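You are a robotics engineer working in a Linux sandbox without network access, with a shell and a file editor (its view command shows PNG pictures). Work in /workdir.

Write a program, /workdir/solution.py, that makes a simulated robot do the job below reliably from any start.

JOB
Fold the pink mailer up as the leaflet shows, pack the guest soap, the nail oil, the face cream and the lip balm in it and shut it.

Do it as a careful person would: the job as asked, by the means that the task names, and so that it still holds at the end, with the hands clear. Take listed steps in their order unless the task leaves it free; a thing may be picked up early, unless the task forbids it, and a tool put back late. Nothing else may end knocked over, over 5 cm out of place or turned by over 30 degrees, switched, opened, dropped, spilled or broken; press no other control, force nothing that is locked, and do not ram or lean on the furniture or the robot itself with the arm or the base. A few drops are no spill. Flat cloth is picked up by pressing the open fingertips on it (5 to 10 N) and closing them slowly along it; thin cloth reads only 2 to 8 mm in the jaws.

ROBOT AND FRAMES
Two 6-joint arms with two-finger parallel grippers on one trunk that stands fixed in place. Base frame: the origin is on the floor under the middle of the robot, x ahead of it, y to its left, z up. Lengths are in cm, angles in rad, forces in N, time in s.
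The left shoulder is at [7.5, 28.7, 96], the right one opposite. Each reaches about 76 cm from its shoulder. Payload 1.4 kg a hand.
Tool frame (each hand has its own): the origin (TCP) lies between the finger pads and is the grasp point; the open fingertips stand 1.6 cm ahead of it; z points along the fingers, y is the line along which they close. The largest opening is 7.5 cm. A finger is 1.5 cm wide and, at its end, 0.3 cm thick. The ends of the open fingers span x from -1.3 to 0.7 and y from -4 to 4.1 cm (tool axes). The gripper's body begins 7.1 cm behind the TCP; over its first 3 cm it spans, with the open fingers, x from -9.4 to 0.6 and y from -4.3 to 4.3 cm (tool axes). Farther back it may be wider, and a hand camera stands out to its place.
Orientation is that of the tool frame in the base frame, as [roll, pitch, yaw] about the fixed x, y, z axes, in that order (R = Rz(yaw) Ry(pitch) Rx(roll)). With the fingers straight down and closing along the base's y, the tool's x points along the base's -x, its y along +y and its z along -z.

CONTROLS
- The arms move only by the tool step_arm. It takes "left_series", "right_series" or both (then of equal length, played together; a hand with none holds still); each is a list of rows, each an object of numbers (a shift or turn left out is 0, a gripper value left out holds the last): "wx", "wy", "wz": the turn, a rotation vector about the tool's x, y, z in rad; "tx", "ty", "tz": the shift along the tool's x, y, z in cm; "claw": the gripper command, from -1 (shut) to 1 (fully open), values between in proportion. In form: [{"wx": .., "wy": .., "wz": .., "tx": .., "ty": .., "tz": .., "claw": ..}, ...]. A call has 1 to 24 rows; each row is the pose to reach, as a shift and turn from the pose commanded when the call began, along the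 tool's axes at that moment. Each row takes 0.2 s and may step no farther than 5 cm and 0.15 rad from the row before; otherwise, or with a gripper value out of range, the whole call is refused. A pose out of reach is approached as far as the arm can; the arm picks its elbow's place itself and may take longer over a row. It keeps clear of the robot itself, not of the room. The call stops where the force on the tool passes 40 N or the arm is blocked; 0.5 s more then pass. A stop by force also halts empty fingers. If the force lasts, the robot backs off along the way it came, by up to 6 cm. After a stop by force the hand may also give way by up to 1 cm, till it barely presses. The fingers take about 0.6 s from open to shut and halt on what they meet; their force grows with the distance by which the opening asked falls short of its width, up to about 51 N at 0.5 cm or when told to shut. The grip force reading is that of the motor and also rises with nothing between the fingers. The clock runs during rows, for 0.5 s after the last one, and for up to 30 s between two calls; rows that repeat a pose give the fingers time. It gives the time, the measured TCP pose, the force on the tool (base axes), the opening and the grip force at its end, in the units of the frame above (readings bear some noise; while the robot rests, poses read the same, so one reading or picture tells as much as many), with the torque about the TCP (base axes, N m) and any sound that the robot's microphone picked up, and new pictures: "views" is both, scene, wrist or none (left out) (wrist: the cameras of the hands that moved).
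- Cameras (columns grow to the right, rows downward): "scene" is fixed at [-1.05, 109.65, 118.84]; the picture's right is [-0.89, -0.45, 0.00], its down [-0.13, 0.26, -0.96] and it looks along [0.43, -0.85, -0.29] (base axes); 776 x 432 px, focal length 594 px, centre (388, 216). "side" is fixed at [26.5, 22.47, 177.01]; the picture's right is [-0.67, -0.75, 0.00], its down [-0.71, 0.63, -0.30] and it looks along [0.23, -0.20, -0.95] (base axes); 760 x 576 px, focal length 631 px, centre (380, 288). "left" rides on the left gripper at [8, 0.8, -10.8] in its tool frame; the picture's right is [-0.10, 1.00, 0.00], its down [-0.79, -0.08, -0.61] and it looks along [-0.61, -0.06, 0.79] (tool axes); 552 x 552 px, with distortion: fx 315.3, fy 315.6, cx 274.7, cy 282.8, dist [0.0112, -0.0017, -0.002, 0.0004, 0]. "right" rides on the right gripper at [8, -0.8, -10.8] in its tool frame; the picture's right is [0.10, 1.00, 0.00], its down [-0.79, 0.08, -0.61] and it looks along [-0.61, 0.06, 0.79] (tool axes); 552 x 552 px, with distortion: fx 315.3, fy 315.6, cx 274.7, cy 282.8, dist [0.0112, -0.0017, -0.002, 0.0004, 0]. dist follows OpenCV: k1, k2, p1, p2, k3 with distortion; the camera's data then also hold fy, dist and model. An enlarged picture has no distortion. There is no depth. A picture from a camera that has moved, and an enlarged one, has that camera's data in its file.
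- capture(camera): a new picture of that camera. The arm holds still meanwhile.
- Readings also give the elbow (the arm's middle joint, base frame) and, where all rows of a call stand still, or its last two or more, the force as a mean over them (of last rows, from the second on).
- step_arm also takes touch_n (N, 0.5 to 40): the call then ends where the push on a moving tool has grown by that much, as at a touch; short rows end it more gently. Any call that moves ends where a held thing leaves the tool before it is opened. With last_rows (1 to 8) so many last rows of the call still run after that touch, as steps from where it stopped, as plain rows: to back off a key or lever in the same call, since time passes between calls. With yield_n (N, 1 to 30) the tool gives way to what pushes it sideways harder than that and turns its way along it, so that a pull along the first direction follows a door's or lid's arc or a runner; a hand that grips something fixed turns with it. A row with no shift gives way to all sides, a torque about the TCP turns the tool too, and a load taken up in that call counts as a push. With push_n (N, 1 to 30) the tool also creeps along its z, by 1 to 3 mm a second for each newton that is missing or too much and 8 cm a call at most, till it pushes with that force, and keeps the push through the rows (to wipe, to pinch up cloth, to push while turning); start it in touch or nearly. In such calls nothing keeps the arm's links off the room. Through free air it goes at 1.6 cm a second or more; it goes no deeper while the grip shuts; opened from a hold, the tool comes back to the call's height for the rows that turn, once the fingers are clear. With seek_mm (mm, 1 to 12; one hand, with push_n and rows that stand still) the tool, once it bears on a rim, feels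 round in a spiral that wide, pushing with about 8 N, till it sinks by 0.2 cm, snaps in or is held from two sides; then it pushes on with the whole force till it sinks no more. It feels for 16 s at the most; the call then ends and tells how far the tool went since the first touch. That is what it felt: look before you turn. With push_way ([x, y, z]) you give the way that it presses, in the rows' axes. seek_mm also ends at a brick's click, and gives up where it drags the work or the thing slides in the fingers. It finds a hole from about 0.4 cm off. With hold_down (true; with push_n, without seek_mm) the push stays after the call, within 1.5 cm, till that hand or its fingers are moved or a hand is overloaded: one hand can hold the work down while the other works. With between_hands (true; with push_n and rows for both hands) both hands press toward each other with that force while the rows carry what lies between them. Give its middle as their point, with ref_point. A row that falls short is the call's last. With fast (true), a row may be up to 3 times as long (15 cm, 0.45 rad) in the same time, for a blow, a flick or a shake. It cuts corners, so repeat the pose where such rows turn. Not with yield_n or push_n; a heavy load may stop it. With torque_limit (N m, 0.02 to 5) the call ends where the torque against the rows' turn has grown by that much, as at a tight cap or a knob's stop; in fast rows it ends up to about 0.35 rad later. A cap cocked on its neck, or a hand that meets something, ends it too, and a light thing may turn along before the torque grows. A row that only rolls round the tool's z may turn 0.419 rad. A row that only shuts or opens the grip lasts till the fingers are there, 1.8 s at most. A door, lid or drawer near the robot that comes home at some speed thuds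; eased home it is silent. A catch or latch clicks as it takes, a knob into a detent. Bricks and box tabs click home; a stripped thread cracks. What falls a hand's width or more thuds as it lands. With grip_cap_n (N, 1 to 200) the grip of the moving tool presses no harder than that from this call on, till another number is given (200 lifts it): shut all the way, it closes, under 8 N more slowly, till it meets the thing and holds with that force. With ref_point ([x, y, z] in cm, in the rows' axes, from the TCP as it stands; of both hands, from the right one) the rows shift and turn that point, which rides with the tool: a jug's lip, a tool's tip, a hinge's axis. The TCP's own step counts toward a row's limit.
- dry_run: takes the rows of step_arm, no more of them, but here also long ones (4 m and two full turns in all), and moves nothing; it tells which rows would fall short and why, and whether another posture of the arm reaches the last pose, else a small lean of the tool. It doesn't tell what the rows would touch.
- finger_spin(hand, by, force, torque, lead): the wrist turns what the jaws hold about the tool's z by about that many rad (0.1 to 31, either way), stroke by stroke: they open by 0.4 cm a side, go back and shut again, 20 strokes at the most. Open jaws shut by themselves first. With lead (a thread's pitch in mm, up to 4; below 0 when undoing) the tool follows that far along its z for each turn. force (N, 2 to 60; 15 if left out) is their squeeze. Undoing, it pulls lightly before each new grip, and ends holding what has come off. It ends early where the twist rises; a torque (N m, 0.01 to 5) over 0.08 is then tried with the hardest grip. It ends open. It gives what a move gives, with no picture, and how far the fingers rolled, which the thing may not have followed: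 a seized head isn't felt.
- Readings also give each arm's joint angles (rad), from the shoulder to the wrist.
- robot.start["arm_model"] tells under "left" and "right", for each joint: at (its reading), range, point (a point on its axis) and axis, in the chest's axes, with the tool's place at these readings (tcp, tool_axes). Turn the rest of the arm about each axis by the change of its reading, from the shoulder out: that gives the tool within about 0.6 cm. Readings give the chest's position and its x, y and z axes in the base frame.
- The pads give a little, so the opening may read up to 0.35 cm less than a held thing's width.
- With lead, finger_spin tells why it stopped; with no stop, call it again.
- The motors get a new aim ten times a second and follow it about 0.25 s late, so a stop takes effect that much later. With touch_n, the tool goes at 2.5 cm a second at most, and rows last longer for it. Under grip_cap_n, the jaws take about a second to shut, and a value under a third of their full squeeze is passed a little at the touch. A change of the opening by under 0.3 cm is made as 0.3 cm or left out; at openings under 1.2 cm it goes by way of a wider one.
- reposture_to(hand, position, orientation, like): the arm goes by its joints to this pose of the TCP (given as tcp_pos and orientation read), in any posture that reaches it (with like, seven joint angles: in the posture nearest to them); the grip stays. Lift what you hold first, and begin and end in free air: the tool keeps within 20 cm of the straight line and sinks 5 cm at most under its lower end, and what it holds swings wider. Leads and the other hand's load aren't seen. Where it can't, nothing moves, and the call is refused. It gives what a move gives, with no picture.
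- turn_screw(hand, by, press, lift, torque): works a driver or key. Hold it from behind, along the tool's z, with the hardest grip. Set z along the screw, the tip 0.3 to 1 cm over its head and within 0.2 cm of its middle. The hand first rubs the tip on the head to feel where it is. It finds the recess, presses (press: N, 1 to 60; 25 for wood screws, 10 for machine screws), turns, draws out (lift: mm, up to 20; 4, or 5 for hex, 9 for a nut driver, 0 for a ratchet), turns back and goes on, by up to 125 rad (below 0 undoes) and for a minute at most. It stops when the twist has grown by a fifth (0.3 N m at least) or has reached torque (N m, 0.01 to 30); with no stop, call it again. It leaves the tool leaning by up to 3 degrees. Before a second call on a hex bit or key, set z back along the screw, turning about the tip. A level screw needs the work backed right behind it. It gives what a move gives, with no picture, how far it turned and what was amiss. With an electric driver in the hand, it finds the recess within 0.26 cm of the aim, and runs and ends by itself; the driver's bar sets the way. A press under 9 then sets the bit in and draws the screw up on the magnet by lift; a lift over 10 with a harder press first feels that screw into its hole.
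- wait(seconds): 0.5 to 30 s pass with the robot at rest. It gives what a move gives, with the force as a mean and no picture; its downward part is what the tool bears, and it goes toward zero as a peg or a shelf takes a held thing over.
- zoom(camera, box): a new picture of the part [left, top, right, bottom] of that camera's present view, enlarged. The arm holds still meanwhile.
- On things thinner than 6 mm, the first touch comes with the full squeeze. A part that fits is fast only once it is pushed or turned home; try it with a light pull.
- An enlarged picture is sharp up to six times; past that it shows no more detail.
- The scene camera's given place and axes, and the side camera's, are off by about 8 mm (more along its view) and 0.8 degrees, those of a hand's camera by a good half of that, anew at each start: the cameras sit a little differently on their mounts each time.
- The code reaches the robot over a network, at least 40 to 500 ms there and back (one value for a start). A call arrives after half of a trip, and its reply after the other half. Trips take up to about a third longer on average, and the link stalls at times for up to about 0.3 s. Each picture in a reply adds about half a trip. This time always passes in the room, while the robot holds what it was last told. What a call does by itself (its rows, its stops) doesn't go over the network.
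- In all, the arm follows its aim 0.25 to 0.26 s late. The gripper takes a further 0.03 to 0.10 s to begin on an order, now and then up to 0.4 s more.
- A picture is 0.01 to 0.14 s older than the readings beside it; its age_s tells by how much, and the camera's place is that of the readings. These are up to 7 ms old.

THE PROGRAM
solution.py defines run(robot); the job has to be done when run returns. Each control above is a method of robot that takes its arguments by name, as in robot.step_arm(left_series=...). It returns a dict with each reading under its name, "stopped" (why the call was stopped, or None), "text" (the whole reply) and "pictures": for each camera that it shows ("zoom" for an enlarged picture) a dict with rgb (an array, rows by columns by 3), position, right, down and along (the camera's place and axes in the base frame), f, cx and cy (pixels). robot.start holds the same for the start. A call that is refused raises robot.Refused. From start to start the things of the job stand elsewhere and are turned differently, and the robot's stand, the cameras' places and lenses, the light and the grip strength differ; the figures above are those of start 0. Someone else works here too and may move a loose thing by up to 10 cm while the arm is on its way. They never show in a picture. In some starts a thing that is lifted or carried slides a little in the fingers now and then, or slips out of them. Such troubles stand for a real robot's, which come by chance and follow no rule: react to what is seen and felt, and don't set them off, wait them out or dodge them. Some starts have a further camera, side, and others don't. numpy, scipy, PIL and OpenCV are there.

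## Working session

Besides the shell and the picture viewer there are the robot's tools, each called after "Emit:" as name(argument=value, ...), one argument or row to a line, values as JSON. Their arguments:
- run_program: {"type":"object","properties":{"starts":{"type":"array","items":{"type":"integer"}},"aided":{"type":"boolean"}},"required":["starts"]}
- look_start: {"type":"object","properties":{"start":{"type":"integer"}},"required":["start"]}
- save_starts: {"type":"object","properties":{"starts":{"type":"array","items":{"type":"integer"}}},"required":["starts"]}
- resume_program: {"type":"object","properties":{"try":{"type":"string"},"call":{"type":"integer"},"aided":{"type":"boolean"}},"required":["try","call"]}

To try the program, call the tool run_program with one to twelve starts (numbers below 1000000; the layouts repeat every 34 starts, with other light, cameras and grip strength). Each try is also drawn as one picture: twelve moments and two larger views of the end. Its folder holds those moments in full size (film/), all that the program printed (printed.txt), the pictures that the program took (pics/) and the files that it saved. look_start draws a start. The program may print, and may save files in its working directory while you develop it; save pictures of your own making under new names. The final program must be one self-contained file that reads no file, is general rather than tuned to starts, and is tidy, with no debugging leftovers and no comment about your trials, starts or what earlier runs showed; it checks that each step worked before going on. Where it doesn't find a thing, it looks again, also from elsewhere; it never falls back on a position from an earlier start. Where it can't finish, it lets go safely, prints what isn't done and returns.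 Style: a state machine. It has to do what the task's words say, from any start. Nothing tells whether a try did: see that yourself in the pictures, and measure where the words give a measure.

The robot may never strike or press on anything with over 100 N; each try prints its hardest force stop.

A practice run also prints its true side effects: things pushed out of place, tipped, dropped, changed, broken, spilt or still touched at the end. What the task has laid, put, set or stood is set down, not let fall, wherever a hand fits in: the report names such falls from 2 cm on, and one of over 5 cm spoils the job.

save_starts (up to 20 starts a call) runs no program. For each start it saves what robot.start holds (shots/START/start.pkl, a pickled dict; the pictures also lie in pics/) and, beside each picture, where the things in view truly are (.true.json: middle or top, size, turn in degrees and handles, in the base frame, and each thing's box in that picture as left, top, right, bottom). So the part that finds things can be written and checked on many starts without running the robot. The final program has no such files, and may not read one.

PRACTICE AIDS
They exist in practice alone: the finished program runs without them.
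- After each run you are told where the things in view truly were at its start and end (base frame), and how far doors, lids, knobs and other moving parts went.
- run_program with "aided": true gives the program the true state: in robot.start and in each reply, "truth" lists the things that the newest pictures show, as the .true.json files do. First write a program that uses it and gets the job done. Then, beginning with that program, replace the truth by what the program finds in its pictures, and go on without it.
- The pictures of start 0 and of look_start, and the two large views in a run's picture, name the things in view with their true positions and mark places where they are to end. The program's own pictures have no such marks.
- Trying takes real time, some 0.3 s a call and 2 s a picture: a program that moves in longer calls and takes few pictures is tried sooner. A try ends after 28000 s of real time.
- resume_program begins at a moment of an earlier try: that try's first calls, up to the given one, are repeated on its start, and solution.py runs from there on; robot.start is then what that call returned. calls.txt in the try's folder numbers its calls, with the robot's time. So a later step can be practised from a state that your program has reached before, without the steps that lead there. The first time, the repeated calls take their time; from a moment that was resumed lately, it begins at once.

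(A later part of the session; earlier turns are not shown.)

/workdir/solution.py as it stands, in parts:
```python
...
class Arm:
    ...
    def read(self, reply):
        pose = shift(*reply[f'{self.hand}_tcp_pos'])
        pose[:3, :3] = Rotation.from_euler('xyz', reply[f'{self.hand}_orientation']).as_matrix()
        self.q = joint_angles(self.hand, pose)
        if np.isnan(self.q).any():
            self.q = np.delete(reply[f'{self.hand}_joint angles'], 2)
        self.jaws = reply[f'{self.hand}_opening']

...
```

```bash
cd /workdir && ls && wc -l src/*.py && cat mk.sh lg.sh rs.sh
```

```text
dev
lb.sh
lg.sh
mk.sh
pics
rs.sh
runs
shots
solution.py
src
start0
tw.sh
   210 src/a_base.py
   162 src/b_box.py
   354 src/c_vision.py
    76 src/c_wares.py
   122 src/d_room.py
   235 src/e_rig.py
   489 src/f_strokes.py
   151 src/g_plan.py
   284 src/h_bench.py
   201 src/i_pack.py
   174 src/j_job.py
  2458 total
#!/bin/bash
cd /workdir; cat src/[a-j]_*.py dev/dbg.py "$@" > solution.py
#!/bin/bash
# ./lg.sh [RUN] [START]: log without per-move lines
cd /workdir; N=$(ls runs | tail -1 | cut -c1-3); for d in runs/${1:-$N}_start${2:-*}; do echo "== $d"; grep -v "^      \. \|^    [ ~^]*$\|^  File" $d/log.txt | cut -c1-200; done
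#!/bin/bash
# ./rs.sh "RUN:CALL RUN:CALL" file...   builds a solution.py that resumes from one of these checkpoints
cd /workdir; L=$1; shift; ./mk.sh dev/x.py "$@"; echo "CK=[" >> solution.py
for k in $L; do echo "r'''$(cat runs/${k%:*}/ck$(printf %03d ${k#*:}).txt)'''," >> solution.py; done; echo "]" >> solution.py
```

```bash
cd /workdir && cat src/j_job.py && cat dev/x.py
```

```text
# ---------------------------------------------------------------- the job

PATIENCE = 18  # how often a state may be entered
SURVEYED = np.array([(45, 15, TABLE), (55, -15, TABLE), (66, 18, TABLE), (48, 52, TABLE), (30, 22, TABLE)])


class Survey:
    """Finds the flat blank, calibrates both arms on it and maps the table."""

    def __init__(self, rig):
        self.rig = rig
        self.calibration = Calibration({hand: arm.model for hand, arm in rig.arms.items()})
        self.views = [rig.view('right')]

    def take_view(self, hand):
        self.views.append(self.rig.view(hand))
        return self.calibration.add(self.views[-1])

    def circle_blank(self, hand, wanted):
        """Views the blank from postures that differ as much as they can."""
        arm = self.rig.arms[hand]
        middle = apply(on_table(self.calibration.places[-1]), 5 * EX[None])[0]
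        postures, used = self.rig.viewpoints(hand, middle, 27, wanted=200), [arm.aim]
        while self.calibration.count(hand) < wanted:
            if len(used) > 3 * wanted:
                raise Trouble(f'the {hand} camera does not show the blank well')
            used.append(postures[cdist(postures, used, w=[1, 1, 1, 1, 1, 0.36]).min(1).argmax()])
            self.rig.travel(hand, used[-1], WIDE, margin=3)
            self.take_view(hand)

    def carry_out(self):
        """Returns the mailer."""
        rig = self.rig
        rig.travel('right', PARKED['right'])
        self.take_view('left')
        for target in SURVEYED:
            rig.face('left', target, 48)
            self.take_view('left')
        if not self.calibration.views:
            raise Trouble('the flat mailer is not to be seen')
        self.circle_blank('left', self.calibration.count('left') + 7)
        rig.travel('left', PARKED['left'])
        self.circle_blank('right', 8)
        rig.face('right', np.array([45, -22, TABLE]), 48)
        self.take_view('right')
        for view in self.views:
            view.pose = rig.arms[view.hand].model.camera(view.q, view.way)
        mailer = Mailer(self.calibration.places[-1])
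        rig.room.survey(self.views, mailer)
        return mailer


class Job:
    """The state machine. Each state returns the next one if its work is seen to be done, and else does a piece of it."""

    def __init__(self, robot):
        self.rig = Rig(robot)
        self.bench = self.packer = None
        self.folds, self.presses, self.clicks = (collections.Counter() for _ in range(3))

    @property
    def mailer(self):
        return self.bench.mailer

    def folded(self, name, angle, design, *details):
        """Tells whether a crease rests at an angle, and else folds it once more; each fold makes a little less do."""
        if self.mailer[name] >= angle - 3 * min(self.folds[name], 4):
            return True
        self.bench.perform(design, *details)
        self.folds[name] += 1
        return False

    def work_side(self, design, side):
        """Makes a stroke on a side and listens for its two tabs."""
        before = self.rig.clicks
        try:
            self.bench.perform(design, side)
        finally:
            self.clicks[side] += self.rig.clicks - before
        self.presses[side] = self.presses[side] + 1 if design is pressing_ridge else 0

    def survey(self):
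        self.bench = Bench(self.rig, Survey(self.rig).carry_out())
        self.packer = Packer(self.bench)
        return self.break_creases

    def break_creases(self):
        if self.mailer['front'] > 22:
            return self.raise_front
        return self.bench.perform(turning_page)

    def raise_front(self):
        return self.folded('front', 78, raising_front, 143, 20) and self.raise_back

    def raise_back(self):
        return self.folded('back', 74, raising_back, 143, 20) and self.fold_ears

    def fold_ears(self):
        return all(self.folded(name, 79, folding_ear, name, 143, 10) for name in NAMES if 'ear' in name) and self.bend_sides

    def bend_sides(self):
        return all(self.folded(f'{side} outer', 20, tilting, side, 60) for side in SIDE) and self.roll_sides

    def roll_sides(self):
        mailer = self.mailer
        sides = sorted(SIDE, key=lambda side: (self.clicks[side] + self.presses[side], -mailer[f'{side} wing']))
        open_sides = [side for side in sides if not mailer.rolled(side)]
        for side in sides:
            if side not in open_sides and self.presses[side] < (1 if open_sides or self.rig.clicks >= 4 else 3):
                return self.work_side(pressing_ridge, side)
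        for side in open_sides:
            top, inner = mailer[f'{side} top'], mailer[f'{side} inner']
            if top + inner >= CURLED and top < 55 and not self.presses[side]:
                return self.work_side(pressing_ridge, side)
        if len(open_sides) == 2:
            self.presses.clear()
            return self.work_side(rolling_sides, open_sides[0])
        if open_sides:
            return self.work_side(rolling_side, open_sides[0])
        self.bench.fixed = LATCHED
        self.bench.mailer = self.bench.seen = mailer.changed(LATCHED)
        return self.pack_goods

    def pack_goods(self):
        left = [good for good in self.packer.goods if not good.packed]
        return self.packer.pack(left[0]) if left else self.fold_tuck

    def fold_tuck(self):
        return self.folded('tuck', 46, folding_tuck, 100, 8) and self.fold_wings

    def fold_wings(self):
        return all(self.folded(f'{side} wing', 84, folding_wing, side, 155, 8) for side in SIDE) and self.shut_lid

    def shut_lid(self):
        return self.clear_hands if self.mailer['lid'] > 84 else self.bench.perform(shutting)

    def clear_hands(self):
        for hand in SIDE:
            self.bench.park(hand)
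        return self.finished

    def finished(self):
        print('The mailer is folded, packed and shut.')

    def give_up(self, state, trouble):
        if self.bench is not None:
            with contextlib.suppress(Trouble):
                self.bench.back_off()
                self.clear_hands()
        undone = ['the mailer is not folded up'] * (self.bench is None or not self.bench.fixed)
        undone += [f'the {good.name} is not packed' for good in (self.packer.goods if self.packer else list_goods()) if not good.packed]
        undone += ['the hands are not parked' if state == self.clear_hands else 'the mailer is not shut']
        print(f'Stopped at {state.__name__} ({trouble}): {"; ".join(undone)}.')

    def run(self):
        state, visits, trouble = self.survey, 0, None
        while state != self.finished:
            if visits == PATIENCE:
                return self.give_up(state, trouble or 'it does not come right')
            try:
                if trouble and self.bench is not None:
                    self.bench.back_off()
                    self.bench.look()
                following, trouble = state(), None
            except (Trouble, self.rig.robot.Refused) as error:
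                following, trouble = None, error
            state, visits = (following, 0) if following else (state, visits + 1)
        return self.finished()


def run(robot):
    Job(robot).run()

import traceback, time, base64, zlib, io
WATCH=0; STOP=None
def fixed_truth(rig,at,size=60):
    r=rig.robot; return sum((zoom(r,c,at,size).get('truth') or [] for c in ['scene']),[])
def tip_force(a):
    M=np.array([yielding(a.hand,a.q,e) for e in np.eye(3)]).T; w=1/np.array([.3,.6,.5,.4,.4,.4])
    return np.linalg.lstsq(np.r_[M*w[:,None],.0005*np.eye(3)],np.r_[(a.aim-a.q)*w,0,0,0],rcond=None)[0]
_OWN=('Job','Rig','Arm','ArmModel','WhiteBalance','Room','Bench','Packer','Good','Mailer')
def _flat(o,memo):
    if type(o).__name__ in _OWN:
        if id(o) in memo: return ('@ref',id(o))
        memo[id(o)]=1; return ('@obj',id(o),type(o).__name__,{k:_flat(v.astype(np.float16) if k in('depth','heights') else v,memo) for k,v in o.__dict__.items() if k not in('robot','reply','near','random')})
    if type(o) is dict: return {k:_flat(v,memo) for k,v in o.items()}
    if type(o) is list: return [_flat(v,memo) for v in o]
    return o
def _unflat(o,memo):
    if type(o) is tuple and len(o) and isinstance(o[0],str) and o[0]=='@ref': return memo[o[1]]
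    if type(o) is tuple and len(o) and isinstance(o[0],str) and o[0]=='@obj':
        c=globals()[o[2]]; x=memo[o[1]]=c.__new__(c); x.__dict__.update(_unflat(o[3],memo)); return x
    if type(o) is dict: return {k:_unflat(v,memo) for k,v in o.items()}
    if type(o) is list: return [_unflat(v,memo) for v in o]
    return o
def checkpoint(job):
    r=job.rig.robot
    if not Spy.twin: open(f'ck{r.n:03d}.txt','w').write(base64.b85encode(zlib.compress(pickle.dumps(dict(job=_flat(job,{}),n=r.n,state=DEV['state'],off=DEV['off'])))).decode())
def restore(robot,txts):
    ds=[pickle.loads(zlib.decompress(base64.b85decode(t))) for t in txts[:1 if Spy.twin else 99]]; js=[_unflat(d['job'],{}) for d in ds]
    d,job=min(zip(ds,js),key=lambda e:sum(np.abs(a.q-np.delete(robot.start[h+'_joint angles'],2)).sum() for h,a in e[1].rig.arms.items()))
    rig=job.rig; rig.robot=Spy(robot); rig.robot.n=d['n']; rig.random=np.random.default_rng(1); rig.reply=robot.start; rig.room.depth=rig.room.depth.astype(float); rig.room.set_heights(rig.room.heights.astype(float))
    for a in rig.arms.values(): a.read(robot.start)
    DEV.update(job=job,state=d['state'],off=d['off']); return job
DEV=dict(job=None,state='survey',off=np.eye(4),truths=[],p0=None)
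def wrap_method(cls,name):
    def deco(f):
        old=getattr(cls,name); g=lambda s,*a,**k: f(old,s,*a,**k); g.__name__=name; setattr(cls,name,g)
    return deco
def own_place(T):
    p=true_place(T)
    if p is None: return None
    P=DEV['off']@on_table(p); return np.array([*P[:2,3],np.arctan2(P[1,0],P[0,0])])
def dplace(a,b): return None if b is None else np.r_[a[:2]-b[:2],wrap(a[2]-b[2])]
@wrap_method(Rig,'view')
def _(old,s,*a):
    v=old(s,*a); DEV['truths'].append(s.robot.truth or []); DEV['views']=DEV.get('views',[])[-1:]+[v]; return v
@wrap_method(Bench,'look')
def _(old,b):
    exp,seen,loose=b.mailer,b.seen,list(b.loose); DEV['truths']=[]; t=time.process_time(); r=b.rig.robot
    try: old(b)
    finally:
        T=sum(DEV['truths'][-2:],[]); A=true_angles(T); m=b.mailer
        if not Spy.twin: pickle.dump(dict(exp=exp.__dict__,seen=seen.__dict__,found=m.__dict__,loose=loose,fixed=b.fixed,A=A,p=own_place(T)),open(f'look{r.n:03d}.pkl','wb'))
        log(f'  LOOK {r.n} {r.t:.0f}s n{len(DEV["truths"])} sh{shown_share(m,DEV["views"]):.2f} cpu{time.process_time()-t:.0f}',pp(m.place),m.lying[:4]*(m.lying!='base'),brief({k:m[k] for k in NAMES if k not in b.fixed}),'\n       err',pp(dplace(m.place,own_place(T))),brief({k:m[k]-A[k] for k in A}))
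    checkpoint(DEV['job'])
@wrap_method(Bench,'confirm')
def _(old,b,hand):
    m=b.mailer
    try: old(b,hand)
    finally:
        v=DEV['views'][-1:]; f=relocated(m,v); log(f'     confirm {b.rig.robot.n} {hand[0]}',pp(dplace(f.place,m.place)),f'agree {agreement(m,v,4):.0f}>{agreement(f,v,4):.0f} sh{shown_share(f,v):.2f}','true',pp(dplace(m.place,own_place(DEV['truths'][-1]))))
@wrap_method(Bench,'make')
def _(old,b,st,p): log(plan_text(st,p),'call',b.rig.robot.n); old(b,st,p)
@wrap_method(Bench,'perform')
def _(old,b,design,*a): log('--',design.__name__,*a); old(b,design,*a)
for _n in ('carry','drag'):
    @wrap_method(Bench,_n)
    def _(old,b,goals):
        log('   ',old.__name__,'to',pp(goals[0]),'call',b.rig.robot.n); r=old(b,goals); log('       ->',r and pp(b.mailer.place)); return r
@wrap_method(Bench,'follow')
def _(old,b,hand,poses,openings,forces=np.zeros((1,3))):
    old(b,hand,poses,openings,forces); r=b.rig.robot; a=b.rig.arms[hand]; tip=tip_of(poses[-1]); R=b.mailer.pose[:3,:3]; extra=''
    if WATCH and DEV['state'] in WATCH: T=zoom(r,'scene',(tip+b.mailer.pose[:3,3]+[0,0,4])/2 if DEV['state']!='pack_goods' else tip,44).get('truth'); extra=pp(own_place(T))+' '+brief({k:v for k,v in true_angles(T).items() if k not in b.fixed})
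    log('      .',r.n,hand[0],'err',np.round((tip_of(a.pose)-tip)@R,1),'F',np.round(tip_force(a)@R,1),'jaw',round(a.jaws,2),extra)
def good_text(g,T):
    t=[t for t in T if t['name']==g.name]
    if g.pose is None: return f'{g.name} ?'
    s=f'{g.name} {np.round(g.pose[:3,3],1)} yaw {np.arctan2(g.pose[1,0],g.pose[0,0])/DEG:.0f}'
    return s+(f" | true {np.round((DEV['off']@[*t[-1]['centre'],1])[:3],1)} yaw {t[-1]['yaw']} tilt {t[-1]['tilt']}" if t else '')
@wrap_method(Good,'find')
def _(old,g,*a):
    p,m=old(g,*a); DEV.setdefault('finds',[]).append(f'{g.name.split()[1]} {m:.2f}'); return p,m
@wrap_method(Packer,'locate')
def _(old,p,g):
    DEV['truths']=[]; DEV['finds']=[]
    try: old(p,g)
    finally: log('  LOCATE',p.rig.robot.n,good_text(g,sum(DEV['truths'],[])),DEV['finds'][:30])
@wrap_method(Packer,'take')
def _(old,p,g,hand,grip,w):
    DEV['truths']=[]; DEV['finds']=[]
    try: old(p,g,hand,grip,w)
    finally: log('  TAKE',p.rig.robot.n,hand,pose_text(g.pose@grip),good_text(g,sum(DEV['truths'],[])),DEV['finds'],'jaws',p.rig.arms[hand].jaws,'F',p.rig.reply[hand+'_finger_force'])
@wrap_method(Packer,'relay')
def _(old,p,g,grips): log('  RELAY'); old(p,g,grips)
@wrap_method(Packer,'pack')
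def _(old,p,g):
    log('-- pack',g.name); old(p,g); checkpoint(DEV['job'])
    if g.packed: log('  PACKED',p.rig.robot.n,good_text(g,[]))
@wrap_method(Survey,'carry_out')
def _(old,s):
    m=old(s); p=[true_place(T) for T in DEV['truths']]; p=[x for x in p if x is not None]
    if p: DEV['off']=m.pose@inv(on_table(p[-1]))
    log('SURVEY',s.rig.robot.n,'true',p and pp(p[0]),p and pp(p[-1]),'est',pp(m.place),'misfit',round(s.calibration.misfit),'views',len(s.calibration.views),'/',len(s.views),'spots',s.calibration.spots[-1],'edge',round(-s.rig.room.depth[0,70],1),'board',s.rig.room.board); return m
class Stop(Exception): pass
for _n in 'survey break_creases raise_front raise_back fold_ears bend_sides roll_sides pack_goods fold_tuck fold_wings shut_lid clear_hands'.split():
    @wrap_method(Job,_n)
    def _(old,job):
        if old.__name__=='survey' and job.bench is not None: return getattr(job,DEV['state'])
        if old.__name__==STOP: raise Stop
        DEV['state']=old.__name__
        try: r=old(job)
        except (Trouble,job.rig.robot.Refused) as t: log('TROUBLE',job.rig.robot.n,t); raise
        if old.__name__=='survey': DEV['state']='break_creases'; checkpoint(job)
        return r
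def before(job): pass
def main(robot):
    job=DEV['job']=restore(robot,CK) if 'CK' in globals() else Job(Spy(robot)); before(job)
    try: job.run()
    except Stop: print('stopped at',STOP)
    log('END',job.rig.robot.n,job.rig.robot.t,'clicks',job.rig.clicks,'cpu',round(time.process_time()),{h:np.round(np.median(a.lags,0)/DEG,2) for h,a in job.rig.arms.items()})
def run(robot):
    try: main(robot)
    except Exception: log(traceback.format_exc()); print(traceback.format_exc()[-300:])
```

```bash
cd /workdir && cat src/d_room.py src/h_bench.py
```

```text
# ---------------------------------------------------------------- keeping clear

def _hand_balls():
    """Balls that cover a hand: x, y, z and radius in the tool frame, and the finger (-1, 0, 1) that carries each."""
    finger = ((0.15, 0.15, (0.45, -0.45)), (1.0, 0.25, (0.35, -1.1)), (2.0, 0.35, (0.25, -0.75, -1.75)),
              (3.0, 0.52, (0.1, -1.1, -2.3)), (4.0, 0.75, (-0.15, -1.5, -2.95)), (5.5, 1.1, (-0.5, -2.5, -4.5)),
              (7.0, 1.4, (-0.8, -3.2, -5.6, -8.0)))
    balls = [(x, side * radius, TIP - back, radius, side) for back, radius, xs in finger for x in xs for side in (-1, 1)]
    balls += [(x, y, -8.3, 1.5, 0) for x in (-1, -4.4, -7.8) for y in (-2.9, 0, 2.9)]
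    balls += [(-4.4, 0, -12, 3.0, 0), (-4.4, 0, -16.6, 3.3, 0), (8.7, 0, -11.7, 1.7, 0), (5.5, 0, -11.5, 1.0, 0),
              (2.5, 0, -11.5, 1.0, 0)]
    return np.array(balls)


HAND_BALLS = _hand_balls()
WRIST_BALLS = np.array([(6.7, 0, -7.6, 3.7), (6.4, 0, -4.5, 3.2)])
FOREARM_BALLS = np.array([(25, 0, 5.7, 5.2), (20.5, 0, 5.8, 5.2), (15, 0, 5, 5.7), (9, 0, 4.5, 6.8), (2.5, 0, 4.5, 8.4),
                          (-0.5, 0, 0, 6.8)])
UPPER_BALLS = np.array([(0, 0, 0, 6), (0, 0, 7, 5), (0, 0, 13, 4.5), (0, 0, 19, 4.5)])
BALL_RADII = np.r_[HAND_BALLS[:, 3], WRIST_BALLS[:, 3], FOREARM_BALLS[:, 3], UPPER_BALLS[:, 3]]
BEHIND_TIP = np.r_[TIP - HAND_BALLS[:, 2], [20] * len(WRIST_BALLS), [30] * len(FOREARM_BALLS), [60] * len(UPPER_BALLS)]


def hand_balls(pose, opening):
    return apply(pose, HAND_BALLS[:, :3] + np.asarray(opening, float)[..., None, None] / 2 * HAND_BALLS[:, 4:] * EY)


def arm_balls(model, q, opening):
    """The middles of the balls that cover an arm."""
    links = model.links(q)
    return np.concatenate([hand_balls(links[5], opening), apply(links[3], WRIST_BALLS[:, :3]),
                           apply(links[2], FOREARM_BALLS[:, :3]), apply(links[1], UPPER_BALLS[:, :3])], -2)


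def _outer_balls():
    """Enough of the balls to tell how near two arms are."""
    middles, chosen = hand_balls(np.eye(4), WIDE), []
    for k in np.argsort(-HAND_BALLS[:, 3], kind='stable'):
        if all(np.linalg.norm(middles[k] - middles[j]) + HAND_BALLS[k, 3] - HAND_BALLS[j, 3] > 2.5 for j in chosen):
            chosen.append(k)
    return np.r_[chosen, 0, 1, len(HAND_BALLS):len(BALL_RADII)]


OUTER_BALLS = _outer_balls()


def gap_between(balls, others):
    """For each posture of one arm, its smallest gap to the other arm in any of its postures."""
    balls, others, radii = balls[..., OUTER_BALLS, :], others[..., OUTER_BALLS, :].reshape(-1, 3), BALL_RADII[OUTER_BALLS]
    apart = np.unique(np.round(others / 1.5) @ [1e6, 1e3, 1] + np.resize(radii, len(others)) / 10, return_index=True)[1]
    distance = (cdist(balls.reshape(-1, 3), others[apart]) - radii[apart % len(radii)]).min(1)
    return (distance.reshape(balls.shape[:-1]) - radii).min(-1)


def body_gap(balls):
    """For each posture of an arm, its smallest gap to the robot's platform, its mast and its own upper arm."""
    x, y, z = np.moveaxis(balls, -1, 0)
    platform = np.hypot(np.maximum(x - 15.5, 0), np.maximum(np.abs(z - 86) - 4, 0))
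    shoulder, upward = balls[..., -4:-3, :], unit(balls[..., -1:, :] - balls[..., -4:-3, :])
    along = np.clip(((balls - shoulder) * upward).sum(-1, keepdims=True), 0, UPPER_ARM)
    upper_arm = np.linalg.norm(balls - shoulder - along * upward, axis=-1) - 5.5
    return (np.minimum(np.hypot(x + 1, y) - 4, np.where(BEHIND_TIP < 30, np.minimum(platform, upper_arm), 99)) - BALL_RADII).min(-1)


def grid_cells(points):
    cell = np.clip(np.round(np.nan_to_num(points[..., :2]) - GRID[0, 0, :2]), 0, np.array(GRID.shape[:2]) - 1).astype(int)
    return cell[..., 0], cell[..., 1]


class Room:
    """What stands on and around the table, as heights over its grid."""

    def __init__(self):
        self.free = np.zeros(GRID.shape[:2], bool)
        self.set_heights(np.where(GRID[..., 0] > 64, 30.0, 3.5))

    def set_heights(self, heights, goods=()):
        self.heights = heights
        heights = np.max([heights] + [np.where(good.beside(GRID) < 0.5, 3.0, -5) for good in goods], 0)
        self.near = np.array([cv2.dilate(heights.astype(np.float32), disc(radius)) for radius in range(11)])

    def gaps(self, balls):
        """How far each ball is above what lies under it."""
        under = self.near[(np.ceil(BALL_RADII + 0.6).astype(int), *grid_cells(balls))]
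        return np.where(BEHIND_TIP > 30, np.inf, balls[..., 2] - BALL_RADII - TABLE - under)

    def conflicts(self, mailer, places, margin=2, overhang=4.0):
        """For each place, how many points of the mailer would meet something there or lack the table's support."""
        points = apply(on_table(places) @ inv(mailer.pose), mailer.points()[::5])
        base = apply(on_table(places), OUTLINES[0])
        meets = points[..., 2] < TABLE + 1.2 * self.near[(margin, *grid_cells(points))] - 1
        meets |= (points[..., 0] < 17) & (points[..., 2] > 81)
        return meets.sum(-1) + 20 * (self.depth[grid_cells(base)] < -overhang).sum(-1)

    def survey(self, views, mailer):
        """Maps the bare table, its front edge and the board from views of the flat blank and its surroundings."""
        blank = panel_at(apply(inv(mailer.pose), GRID)) != 255
        beside = grown(blank, 2) & ~blank
        table, wood = np.zeros((2, *blank.shape))
        for view in views:
            red, blue, light = tints(view.rgb)
            even = ndimage.gaussian_gradient_magnitude(np.log(light), 1.2) < 0.018
            patches, count = ndimage.label(opened((np.abs(red) < 0.09) & (np.abs(blue) < 0.11) & even & ~view.hidden, 2))
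            pixels = view.project(GRID)[0]
            patches = ndimage.map_coordinates(patches, [pixels[..., 1], pixels[..., 0]], order=0)
            table += (patches > 0) & (np.bincount(patches[beside], minlength=count + 1) > 8)[patches]
            wood += view.from_above(view.wood)
        rows = np.flatnonzero((table > 0).any(0))
        ys, nearest = GRID[0, rows, 1], GRID[(table[:, rows] > 0).argmax(0), 0, 0]
        slopes, starts = np.meshgrid(np.arange(-0.35, 0.35, 0.005), np.arange(12, 45, 0.25))
        behind = nearest - starts[..., None] - slopes[..., None] * ys
        best = ((np.abs(behind) < 0.7).sum(-1) - (behind < -1).sum(-1)).argmax()
        self.depth = GRID[..., 0] - starts.flat[best] - slopes.flat[best] * GRID[..., 1] + 1.0
        self.free = ~grown(~grown((table > 0) | blank, 2), 2) & (self.depth > 0)
        self.free |= grown(self.free, 4) & (self.depth >= 0) & (self.depth < 5) & ~grown(opened((wood > 0.5) & (self.depth > 3), 2), 2)
        low = self.free | (self.depth < 28) | grown(ndimage.binary_fill_holes(grown(opened(wood > 0.5, 1), 1)), 3)
        board = ndimage.uniform_filter(1.0 * ((wood > 0.5) & (self.depth > 2) & (self.depth < 50)), 15)
        self.board = GRID[board >= 0.9 * board.max()].mean(0)
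        heights = np.minimum(3.5 + 2 * ndimage.distance_transform_edt(~low), 30)
        self.set_heights(np.where(self.depth < 0, -5, np.where(self.free, 0, heights)))


# ---------------------------------------------------------------- working on the mailer

PARKED = {'left': np.array([-0.7, -0.25, 1.7, 1.3, np.pi / 2, 0]), 'right': np.array([-0.2, -0.25, 1.7, 1.3, np.pi / 2, 0])}


class Bench:
    """Carries out strokes on the mailer and keeps track of it."""

    def __init__(self, rig, mailer):
        self.rig = rig
        self.mailer = self.seen = mailer
        self.loose, self.fixed = [], {}
        self.holder, self.held, self.leaving = None, None, None

    def shapes(self, hand):
        """What a hand has to keep clear of: the mailer as it should be now and, unless that cannot be, as it was last seen."""
        possible = (self.seen.distance(self.rig.arms[hand].balls()) - BALL_RADII).min() > 1
        return [self.mailer, self.seen] if possible and self.holder is None else [self.mailer]

    def turn_to_mailer(self, hand, distance, earlier):
        """Brings a hand's camera to see the mailer, and above all its loose panels, from another side than earlier ones."""
        frames, panels = self.mailer.frames(), RIM_PANEL[::5]
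        points = apply(frames[panels], RIM_POINT[::5, None])[:, 0]
        weights = np.where(np.isin(np.array(NAMES)[panels], self.loose), 3.0, 1.0)
        middle = np.average(points, 0, weights)

        def rate(cameras):
            eyes = cameras[:, :3, 3]
            shown = self.rig.in_sight(cameras, points) & [card_hits(frames, eye, points).min(0) > 0.98 for eye in eyes]
            alike = np.max([unit(eyes - middle) @ unit(eye - middle) for eye in [*earlier, middle]], 0)
            return shown @ weights / weights.sum() - np.abs(unit(eyes - middle)[:, 2] - 0.83) - 1.5 * np.maximum(alike - 0.75, 0)

        self.rig.face(hand, middle, distance, self.shapes(hand), rate)
        arm = self.rig.arms[hand]
        return arm.model.camera(arm.q)[:3, 3]

    def look(self):
        """Finds the mailer's place and shape with both hands' cameras."""
        self.let_go()
        eyes = []
        for distance, enough in ((31, 0.72), (38, 0.65), (46, 0.6), (33, 0.55)):
            for hand in sorted(SIDE, key=lambda hand: self.rig.arms[hand].pose[2, 3]):
                eyes.append(self.turn_to_mailer(hand, distance, eyes))
            views = [self.rig.view(hand) for hand in SIDE]
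            guesses = [self.mailer, self.seen]
            if self.seen['front'] < 20:
                guesses += [self.seen.changed({'back': back}, lying=lying) for back in (10, 22, 35) for lying in ('base', 'back')]
            guesses = [relocated(guess, views) for guess in guesses]
            guess = max(guesses, key=lambda shape: agreement(shape, views, 2))
            found = fit_shape(guess, views, self.loose, self.fixed)
            if shown_share(found, views) > enough:
                self.mailer = self.seen = found
                self.loose = []
                return
        raise Trouble('the mailer is not to be seen')

    def confirm(self, hand):
        """Checks with a hand that has come near that the mailer still lies where it was seen."""
        views = [self.rig.view(hand)]
        found = relocated(self.mailer, views)
        moved = np.linalg.norm((found.place - self.mailer.place) * [1, 1, 8])
        if moved > 1.5 and agreement(found, views, 4) > agreement(self.mailer, views, 4) + 30:
            self.mailer = found
            raise Trouble('the mailer has been moved')

    def rows(self, hand, poses, openings, forces):
        q = self.rig.arms[hand].model.joints(poses)
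        q = q + yielding(hand, q, forces)
        return np.c_[q, np.broadcast_to(openings, len(q))]

    def follow(self, hand, poses, openings, forces=np.zeros((1, 3))):
        """Moves a hand along poses at which it pushes with these forces; a hand that holds the card braces against them."""
        paths = {hand: self.rows(hand, poses, openings, forces)}
        if self.holder == OTHER[hand] and np.abs(forces).max() > 0:
            pose, opening, force = (part[-1:] for part in self.held)
            paths[self.holder] = self.rows(self.holder, pose, opening, force - 0.7 * sliding(forces))
        self.rig.play(paths)

    def park(self, hand):
        if self.holder == hand:
            self.let_go()
        if np.abs(self.rig.arms[hand].aim - PARKED[hand]).max() > 0.01:
            self.rig.travel(hand, PARKED[hand], things=self.shapes(hand))

    def approach(self, hand, poses, openings, park=True):
        """Brings a hand to the first of these poses, with the other hand out of the way of them all."""
        arm, other = self.rig.arms[hand], self.rig.arms[OTHER[hand]]
        q = arm.model.joints(poses)
        if park and self.holder is None and gap_between(arm_balls(arm.model, q, openings), other.balls()).min() < 6:
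            self.park(other.hand)
        self.rig.travel(hand, q[0], np.ravel(openings)[0], self.shapes(hand))

    def reach(self, stroke, hand, way):
        self.approach(hand, self.mailer.pose @ np.array([key.pose[way] for key in stroke.keys]),
                      np.array([key.opening[way] for key in stroke.keys]))

    def placed(self, legs):
        """The poses, openings and forces of legs of a stroke, in the robot's frame."""
        poses, openings, forces = map(np.concatenate, zip(*legs))
        return self.mailer.pose @ poses, openings, forces @ self.mailer.pose[:3, :3].T

    def let_go(self):
        hand, self.holder = self.holder, None
        if hand is not None:
            self.follow(hand, *self.leaving)

    def back_off(self):
        """Takes the hands out of the mailer, along their fingers, from wherever a move has ended."""
        for hand, arm in self.rig.arms.items():
            if hand != self.holder and min((shape.distance(arm.balls()) - BALL_RADII).min() for shape in (self.mailer, self.seen)) < 1.5:
                opening = min(arm.jaws + 2, WIDE) if arm.jaws < 1.5 else arm.jaws
                rows = self.rows(hand, arm.pose @ shift(z=-np.r_[0, 0, 0, 0:8]), opening, 0 * EZ)
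                rows = rows[np.logical_and.accumulate(joint_room(rows[:, :6]) > 0)]
                if len(rows):
                    with contextlib.suppress(Trouble):
                        self.rig.play({hand: rows})
        with contextlib.suppress(Trouble):
            self.let_go()

    def make(self, stroke, plan):
        if plan.hold is not None:
            self.work(plan.hold[0], OTHER[plan.hand], plan.hold[1])
        self.work(stroke, plan.hand, plan.way)
        for sequel in stroke.sequels:
            hand, posture = OTHER[plan.hand], self.rig.arms[plan.hand].balls()
            scores, ways = Planner(self.rig, sequel).beside(hand, self.mailer.place, posture[None])
            if np.isfinite(scores[0]):
                self.work(sequel, hand, ways[0])

    def work(self, stroke, hand, way):
        self.reach(stroke, hand, way)
        if self.holder is None:
            self.confirm(hand)
        self.play(stroke, hand, way)

    def play(self, stroke, hand, way):
        """Goes through a stroke's keys, up to its pause; at steered ones, the hand is led on by as much as it lags."""
        legs, lead, last_lead = [], np.zeros(3), np.zeros(3)
        last = stroke.pause or len(stroke.keys) - 1
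        swings = np.ptp([key.shape.angles for key in stroke.keys], axis=0)
        self.loose += [name for name, swing in zip(NAMES, swings) if swing > 0 and name not in self.loose]
        for k, key in enumerate(stroke.keys[1:last + 1], 1):
            legs.append(stroke.leg(way, k))
            held = stroke.keys[min(k + 1, last)].held
            if k == last or held != key.held or key.dwell or key.steered:
                poses, openings, forces = self.placed(legs)
                lead = lead * key.steered
                leads = np.linspace(last_lead, lead, len(legs[0][0]) + 1)[np.minimum(np.arange(len(poses)) + 1, len(legs[0][0]))]
                self.follow(hand, shift(*leads.T) @ poses, openings, forces)
                self.mailer, legs, last_lead = key.shape.changed(place=self.mailer.place, lying=key.shape.lying), [], lead
            if key.pinched and self.rig.arms[hand].jaws < 0.1:
                raise Trouble(f'the {hand} hand has missed the card')
            if key.dwell or key.steered:
                lag = self.lag(hand, poses[-1], forces[-1])
                lead = capped(lead + 0.7 * lag * key.steered, 2.0)
                if key.dwell > 3 and lag @ unit(forces[-1]) > 0.2:
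                    last_lead = lead = last_lead + min(lag @ unit(forces[-1]), 1.2) * unit(forces[-1])
                    self.follow(hand, shift(*lead) @ poses[-1:], openings[-1:], forces[-1:])
                if key.dwell >= 1:
                    self.rig.wait(key.dwell - 0.5)
            if held != key.held:
                self.park(OTHER[hand])
        if stroke.pause:
            if self.holder is not None:
                self.park(self.holder)
            self.holder, self.held = hand, (shift(*last_lead) @ poses, openings, forces)
            self.leaving = self.placed([stroke.leg(way, k) for k in range(last + 1, len(stroke.keys))])

    def lag(self, hand, pose, force):
        """How far a hand is short of a pose; it must have met the card about there."""
        lag = tip_of(pose) - tip_of(self.rig.arms[hand].loaded_pose(force))
        if np.linalg.norm(lag) > 2.5 or lag @ unit(force) < -1.6:
            raise Trouble(f'the {hand} hand has lost the card')
        return lag

    def slide_paths(self, goal):
        """Series of places over which the mailer gets to a goal without meeting anything."""
        room, start = self.rig.room, self.mailer.place
        allowed = room.conflicts(self.mailer, start)
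        for attempt in range(200):
            stops = start + np.r_[0, np.sort(self.rig.random.random(2)), 1][:, None] * (goal - start)
            stops[1:3] += self.rig.random.normal([-5, 3, 0], [4, 6, 0.1], (2, 3)) * min(attempt / 30, 1)
            size = np.linalg.norm(np.diff(stops, axis=0) * [1, 1, 20], axis=1)
            path = subdivided(stops, np.ceil(size / 1.5))
            if (room.conflicts(self.mailer, path) <= (allowed + 2) * (np.arange(len(path)) < 3)).all():
                yield path

    def slides(self, goals):
        """Paths to the goals, best first, and then paths that go only part of the way."""
        for share, goal in itertools.product((1.0, 0.55, 0.3), goals[:6]):
            for path in itertools.islice(self.slide_paths(goal), 3):
                yield np.r_[[self.mailer.place], path[:int(np.ceil(share * len(path)))]]

    def carry(self, goals):
        """Takes the mailer by its front wall toward one of the goals."""
        stroke = taking_front(self.mailer, self.rig.random).leave()
        planner = Planner(self.rig, stroke)
        for path in self.slides(goals if len(planner.ways) else []):
            places, clear, grips = shift(z=0.3) @ on_table(path), planner.poses[:, :1], planner.poses[:, 2:3]
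            poses = np.concatenate([places[0] @ clear, places[::3] @ grips, places[-1] @ clear], 1)
            choices = []
            for hand, arm in self.rig.arms.items():
                q = arm.model.joints(poses)
                balls = arm_balls(arm.model, q, 3.5)
                card = self.mailer.distance(apply(self.mailer.pose @ inv(places[::3]), balls[:, 1:-1])) - BALL_RADII
                gaps = np.minimum(planner.room_gaps(balls).min(1), card[..., BEHIND_TIP >= 20].min((1, 2)))
                scores = worth([ease(q).min(1) / 0.2, gaps / 1.5, 1.5 - np.abs(np.diff(q, axis=1)).max((1, 2))]) + planner.merits
                choices.append((scores.max(), hand, scores.argmax()))
            score, hand, row = max(choices)
            if np.isfinite(score):
                way, leaving, stroke.keys = planner.ways[row], stroke.keys[2:], stroke.keys[:3]
                self.park(OTHER[hand])
                self.approach(hand, poses[row], 3.5)
                self.confirm(hand)
                self.play(stroke, hand, way)
                self.follow(hand, places @ grips[row], 0.0)
                self.mailer, stroke.keys = self.mailer.changed(place=path[-1]), leaving
                self.play(stroke, hand, way)
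                return True
        return False

    def _draggers(self, hand, path, count=300):
        """Ways for shut fingertips to ride on the flat blank along a path: their scores, points, poses and balls."""
        rig, model = self.rig, self.rig.arms[hand].model
        points = rig.random.permutation(FACE_POINT[cdist(FACE_POINT, RIM_POINT[RIM_CUT]).min(1) > 2])[:count] + CARD * EZ
        points = points[self.mailer.distance(apply(self.mailer.pose, points)) < 0.3]
        tips = np.swapaxes(apply(on_table(path), points), 0, 1)
        bearing = np.arctan2(tips[..., 1] - 30 * SIDE[hand], tips[..., 0] - 6) / DEG
        pitch = rig.random.uniform(-25, 5, (len(points), 1)) - np.clip(np.hypot(tips[..., 1] - 30 * SIDE[hand], tips[..., 0] - 6).max(1, keepdims=True) - 44, 0, 8)
        poses = hand_pose(tips.reshape(-1, 3), bearing.ravel(), 0, np.broadcast_to(pitch, bearing.shape).ravel()).reshape(*bearing.shape, 4, 4)
        q = model.joints(poses)
        balls = arm_balls(model, q, 0.0)
        card = self.mailer.distance(apply(self.mailer.pose @ inv(on_table(path)), balls)) - BALL_RADII
        room = np.minimum(np.where(BEHIND_TIP < 6, 9, np.minimum(card, rig.room.gaps(balls))).min(-1), body_gap(balls)).min(1)
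        scores = worth([ease(q, 0.7).min(1) / 0.2, room / 1.5, (rig.room.depth[grid_cells(tips)].min(1) - 1.5) / 2])
        return [part[np.isfinite(scores)][:60] for part in (scores, points, poses, balls)]

    def drag(self, goals):
        """Both hands press lightly on the flat blank and slide it toward one of the goals."""
        for path in self.slides(goals):
            left, right = (self._draggers(hand, path) for hand in SIDE)
            scores = left[0][:, None] + right[0] + worth([(cdist(left[1], right[1]) - 12) / 12])
            for i, j in np.transpose(np.unravel_index(np.argsort(-scores, None), scores.shape))[:300]:
                if np.isfinite(scores[i, j]) and all(gap_between(a, b) > 3 for a, b in zip(left[3][i], right[3][j])):
                    self._slide({'left': left[2][i], 'right': right[2][j]})
                    self.mailer = self.mailer.changed(place=path[-1])
                    return True
        return False

    def _slide(self, tracks):
        paths = {}
        self.park('right')
        for hand, track in tracks.items():
            self.approach(hand, shift(z=3) @ track[:1], 0.0, park=False)
            pull = 3.3 * unit(np.gradient(track[:, :3, 3], axis=0)) - 5 * EZ
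            landing = shift(z=[2, 1.2, 0.6, 0.2, 0, 0, 0])
            pressing = np.outer([0, 0, 0, 0, 0, 2.5, 5], -EZ)
            q = self.rig.arms[hand].model.joints(np.r_[landing @ track[0], track, landing[::-1] @ track[-1], [shift(z=3.5) @ track[-1]]])
            paths[hand] = np.c_[q + yielding(hand, q, np.r_[pressing, pull, pressing[::-1], [0 * EZ]]), np.zeros(len(q))]
        self.confirm('left')
        self.rig.play(paths)

    def prepare(self, stroke, least):
        """A plan for a stroke; or None, after moving the mailer to where the hands can work better."""
        planner = Planner(self.rig, stroke)
        plan = planner.plan(self.mailer.place)
        if plan is None or plan.score < least:
            goals = [other.place for other in planner.other_places() if plan is None or other.score > plan.score + 0.4]
            if goals and (self.mailer['front'] > 45 and self.carry(goals) or self.drag(goals)):
                self.look()
                return None
        return plan

    def perform(self, design, *details):
        """Makes a stroke and looks at what has come of it."""
        for least in (-0.9, -1.2, -1.6, -np.inf, -np.inf):
            stroke = design(self.mailer, self.rig.random, *details)
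            plan = self.prepare(stroke, least - 0.3 * len(stroke.sequels))
            if plan is not None:
                self.make(stroke, plan)
                return self.look()
        raise Trouble('the hands cannot get at the mailer')
```

```bash
cd /workdir && python - <<'E'
p='src/d_room.py'; s=open(p).read()
s=s.replace("((wood > 0.5) & (self.depth > 2) & (self.depth < 50)), 15)","((wood > 0.5) & (self.depth > 2) & (self.depth < 50) & (self.free.sum(0) > 8)), 15)")
open(p,'w').write(s)
E
./mk.sh dev/x.py && python -c "import ast;ast.parse(open('solution.py').read())"
```

```text
(no output)
```

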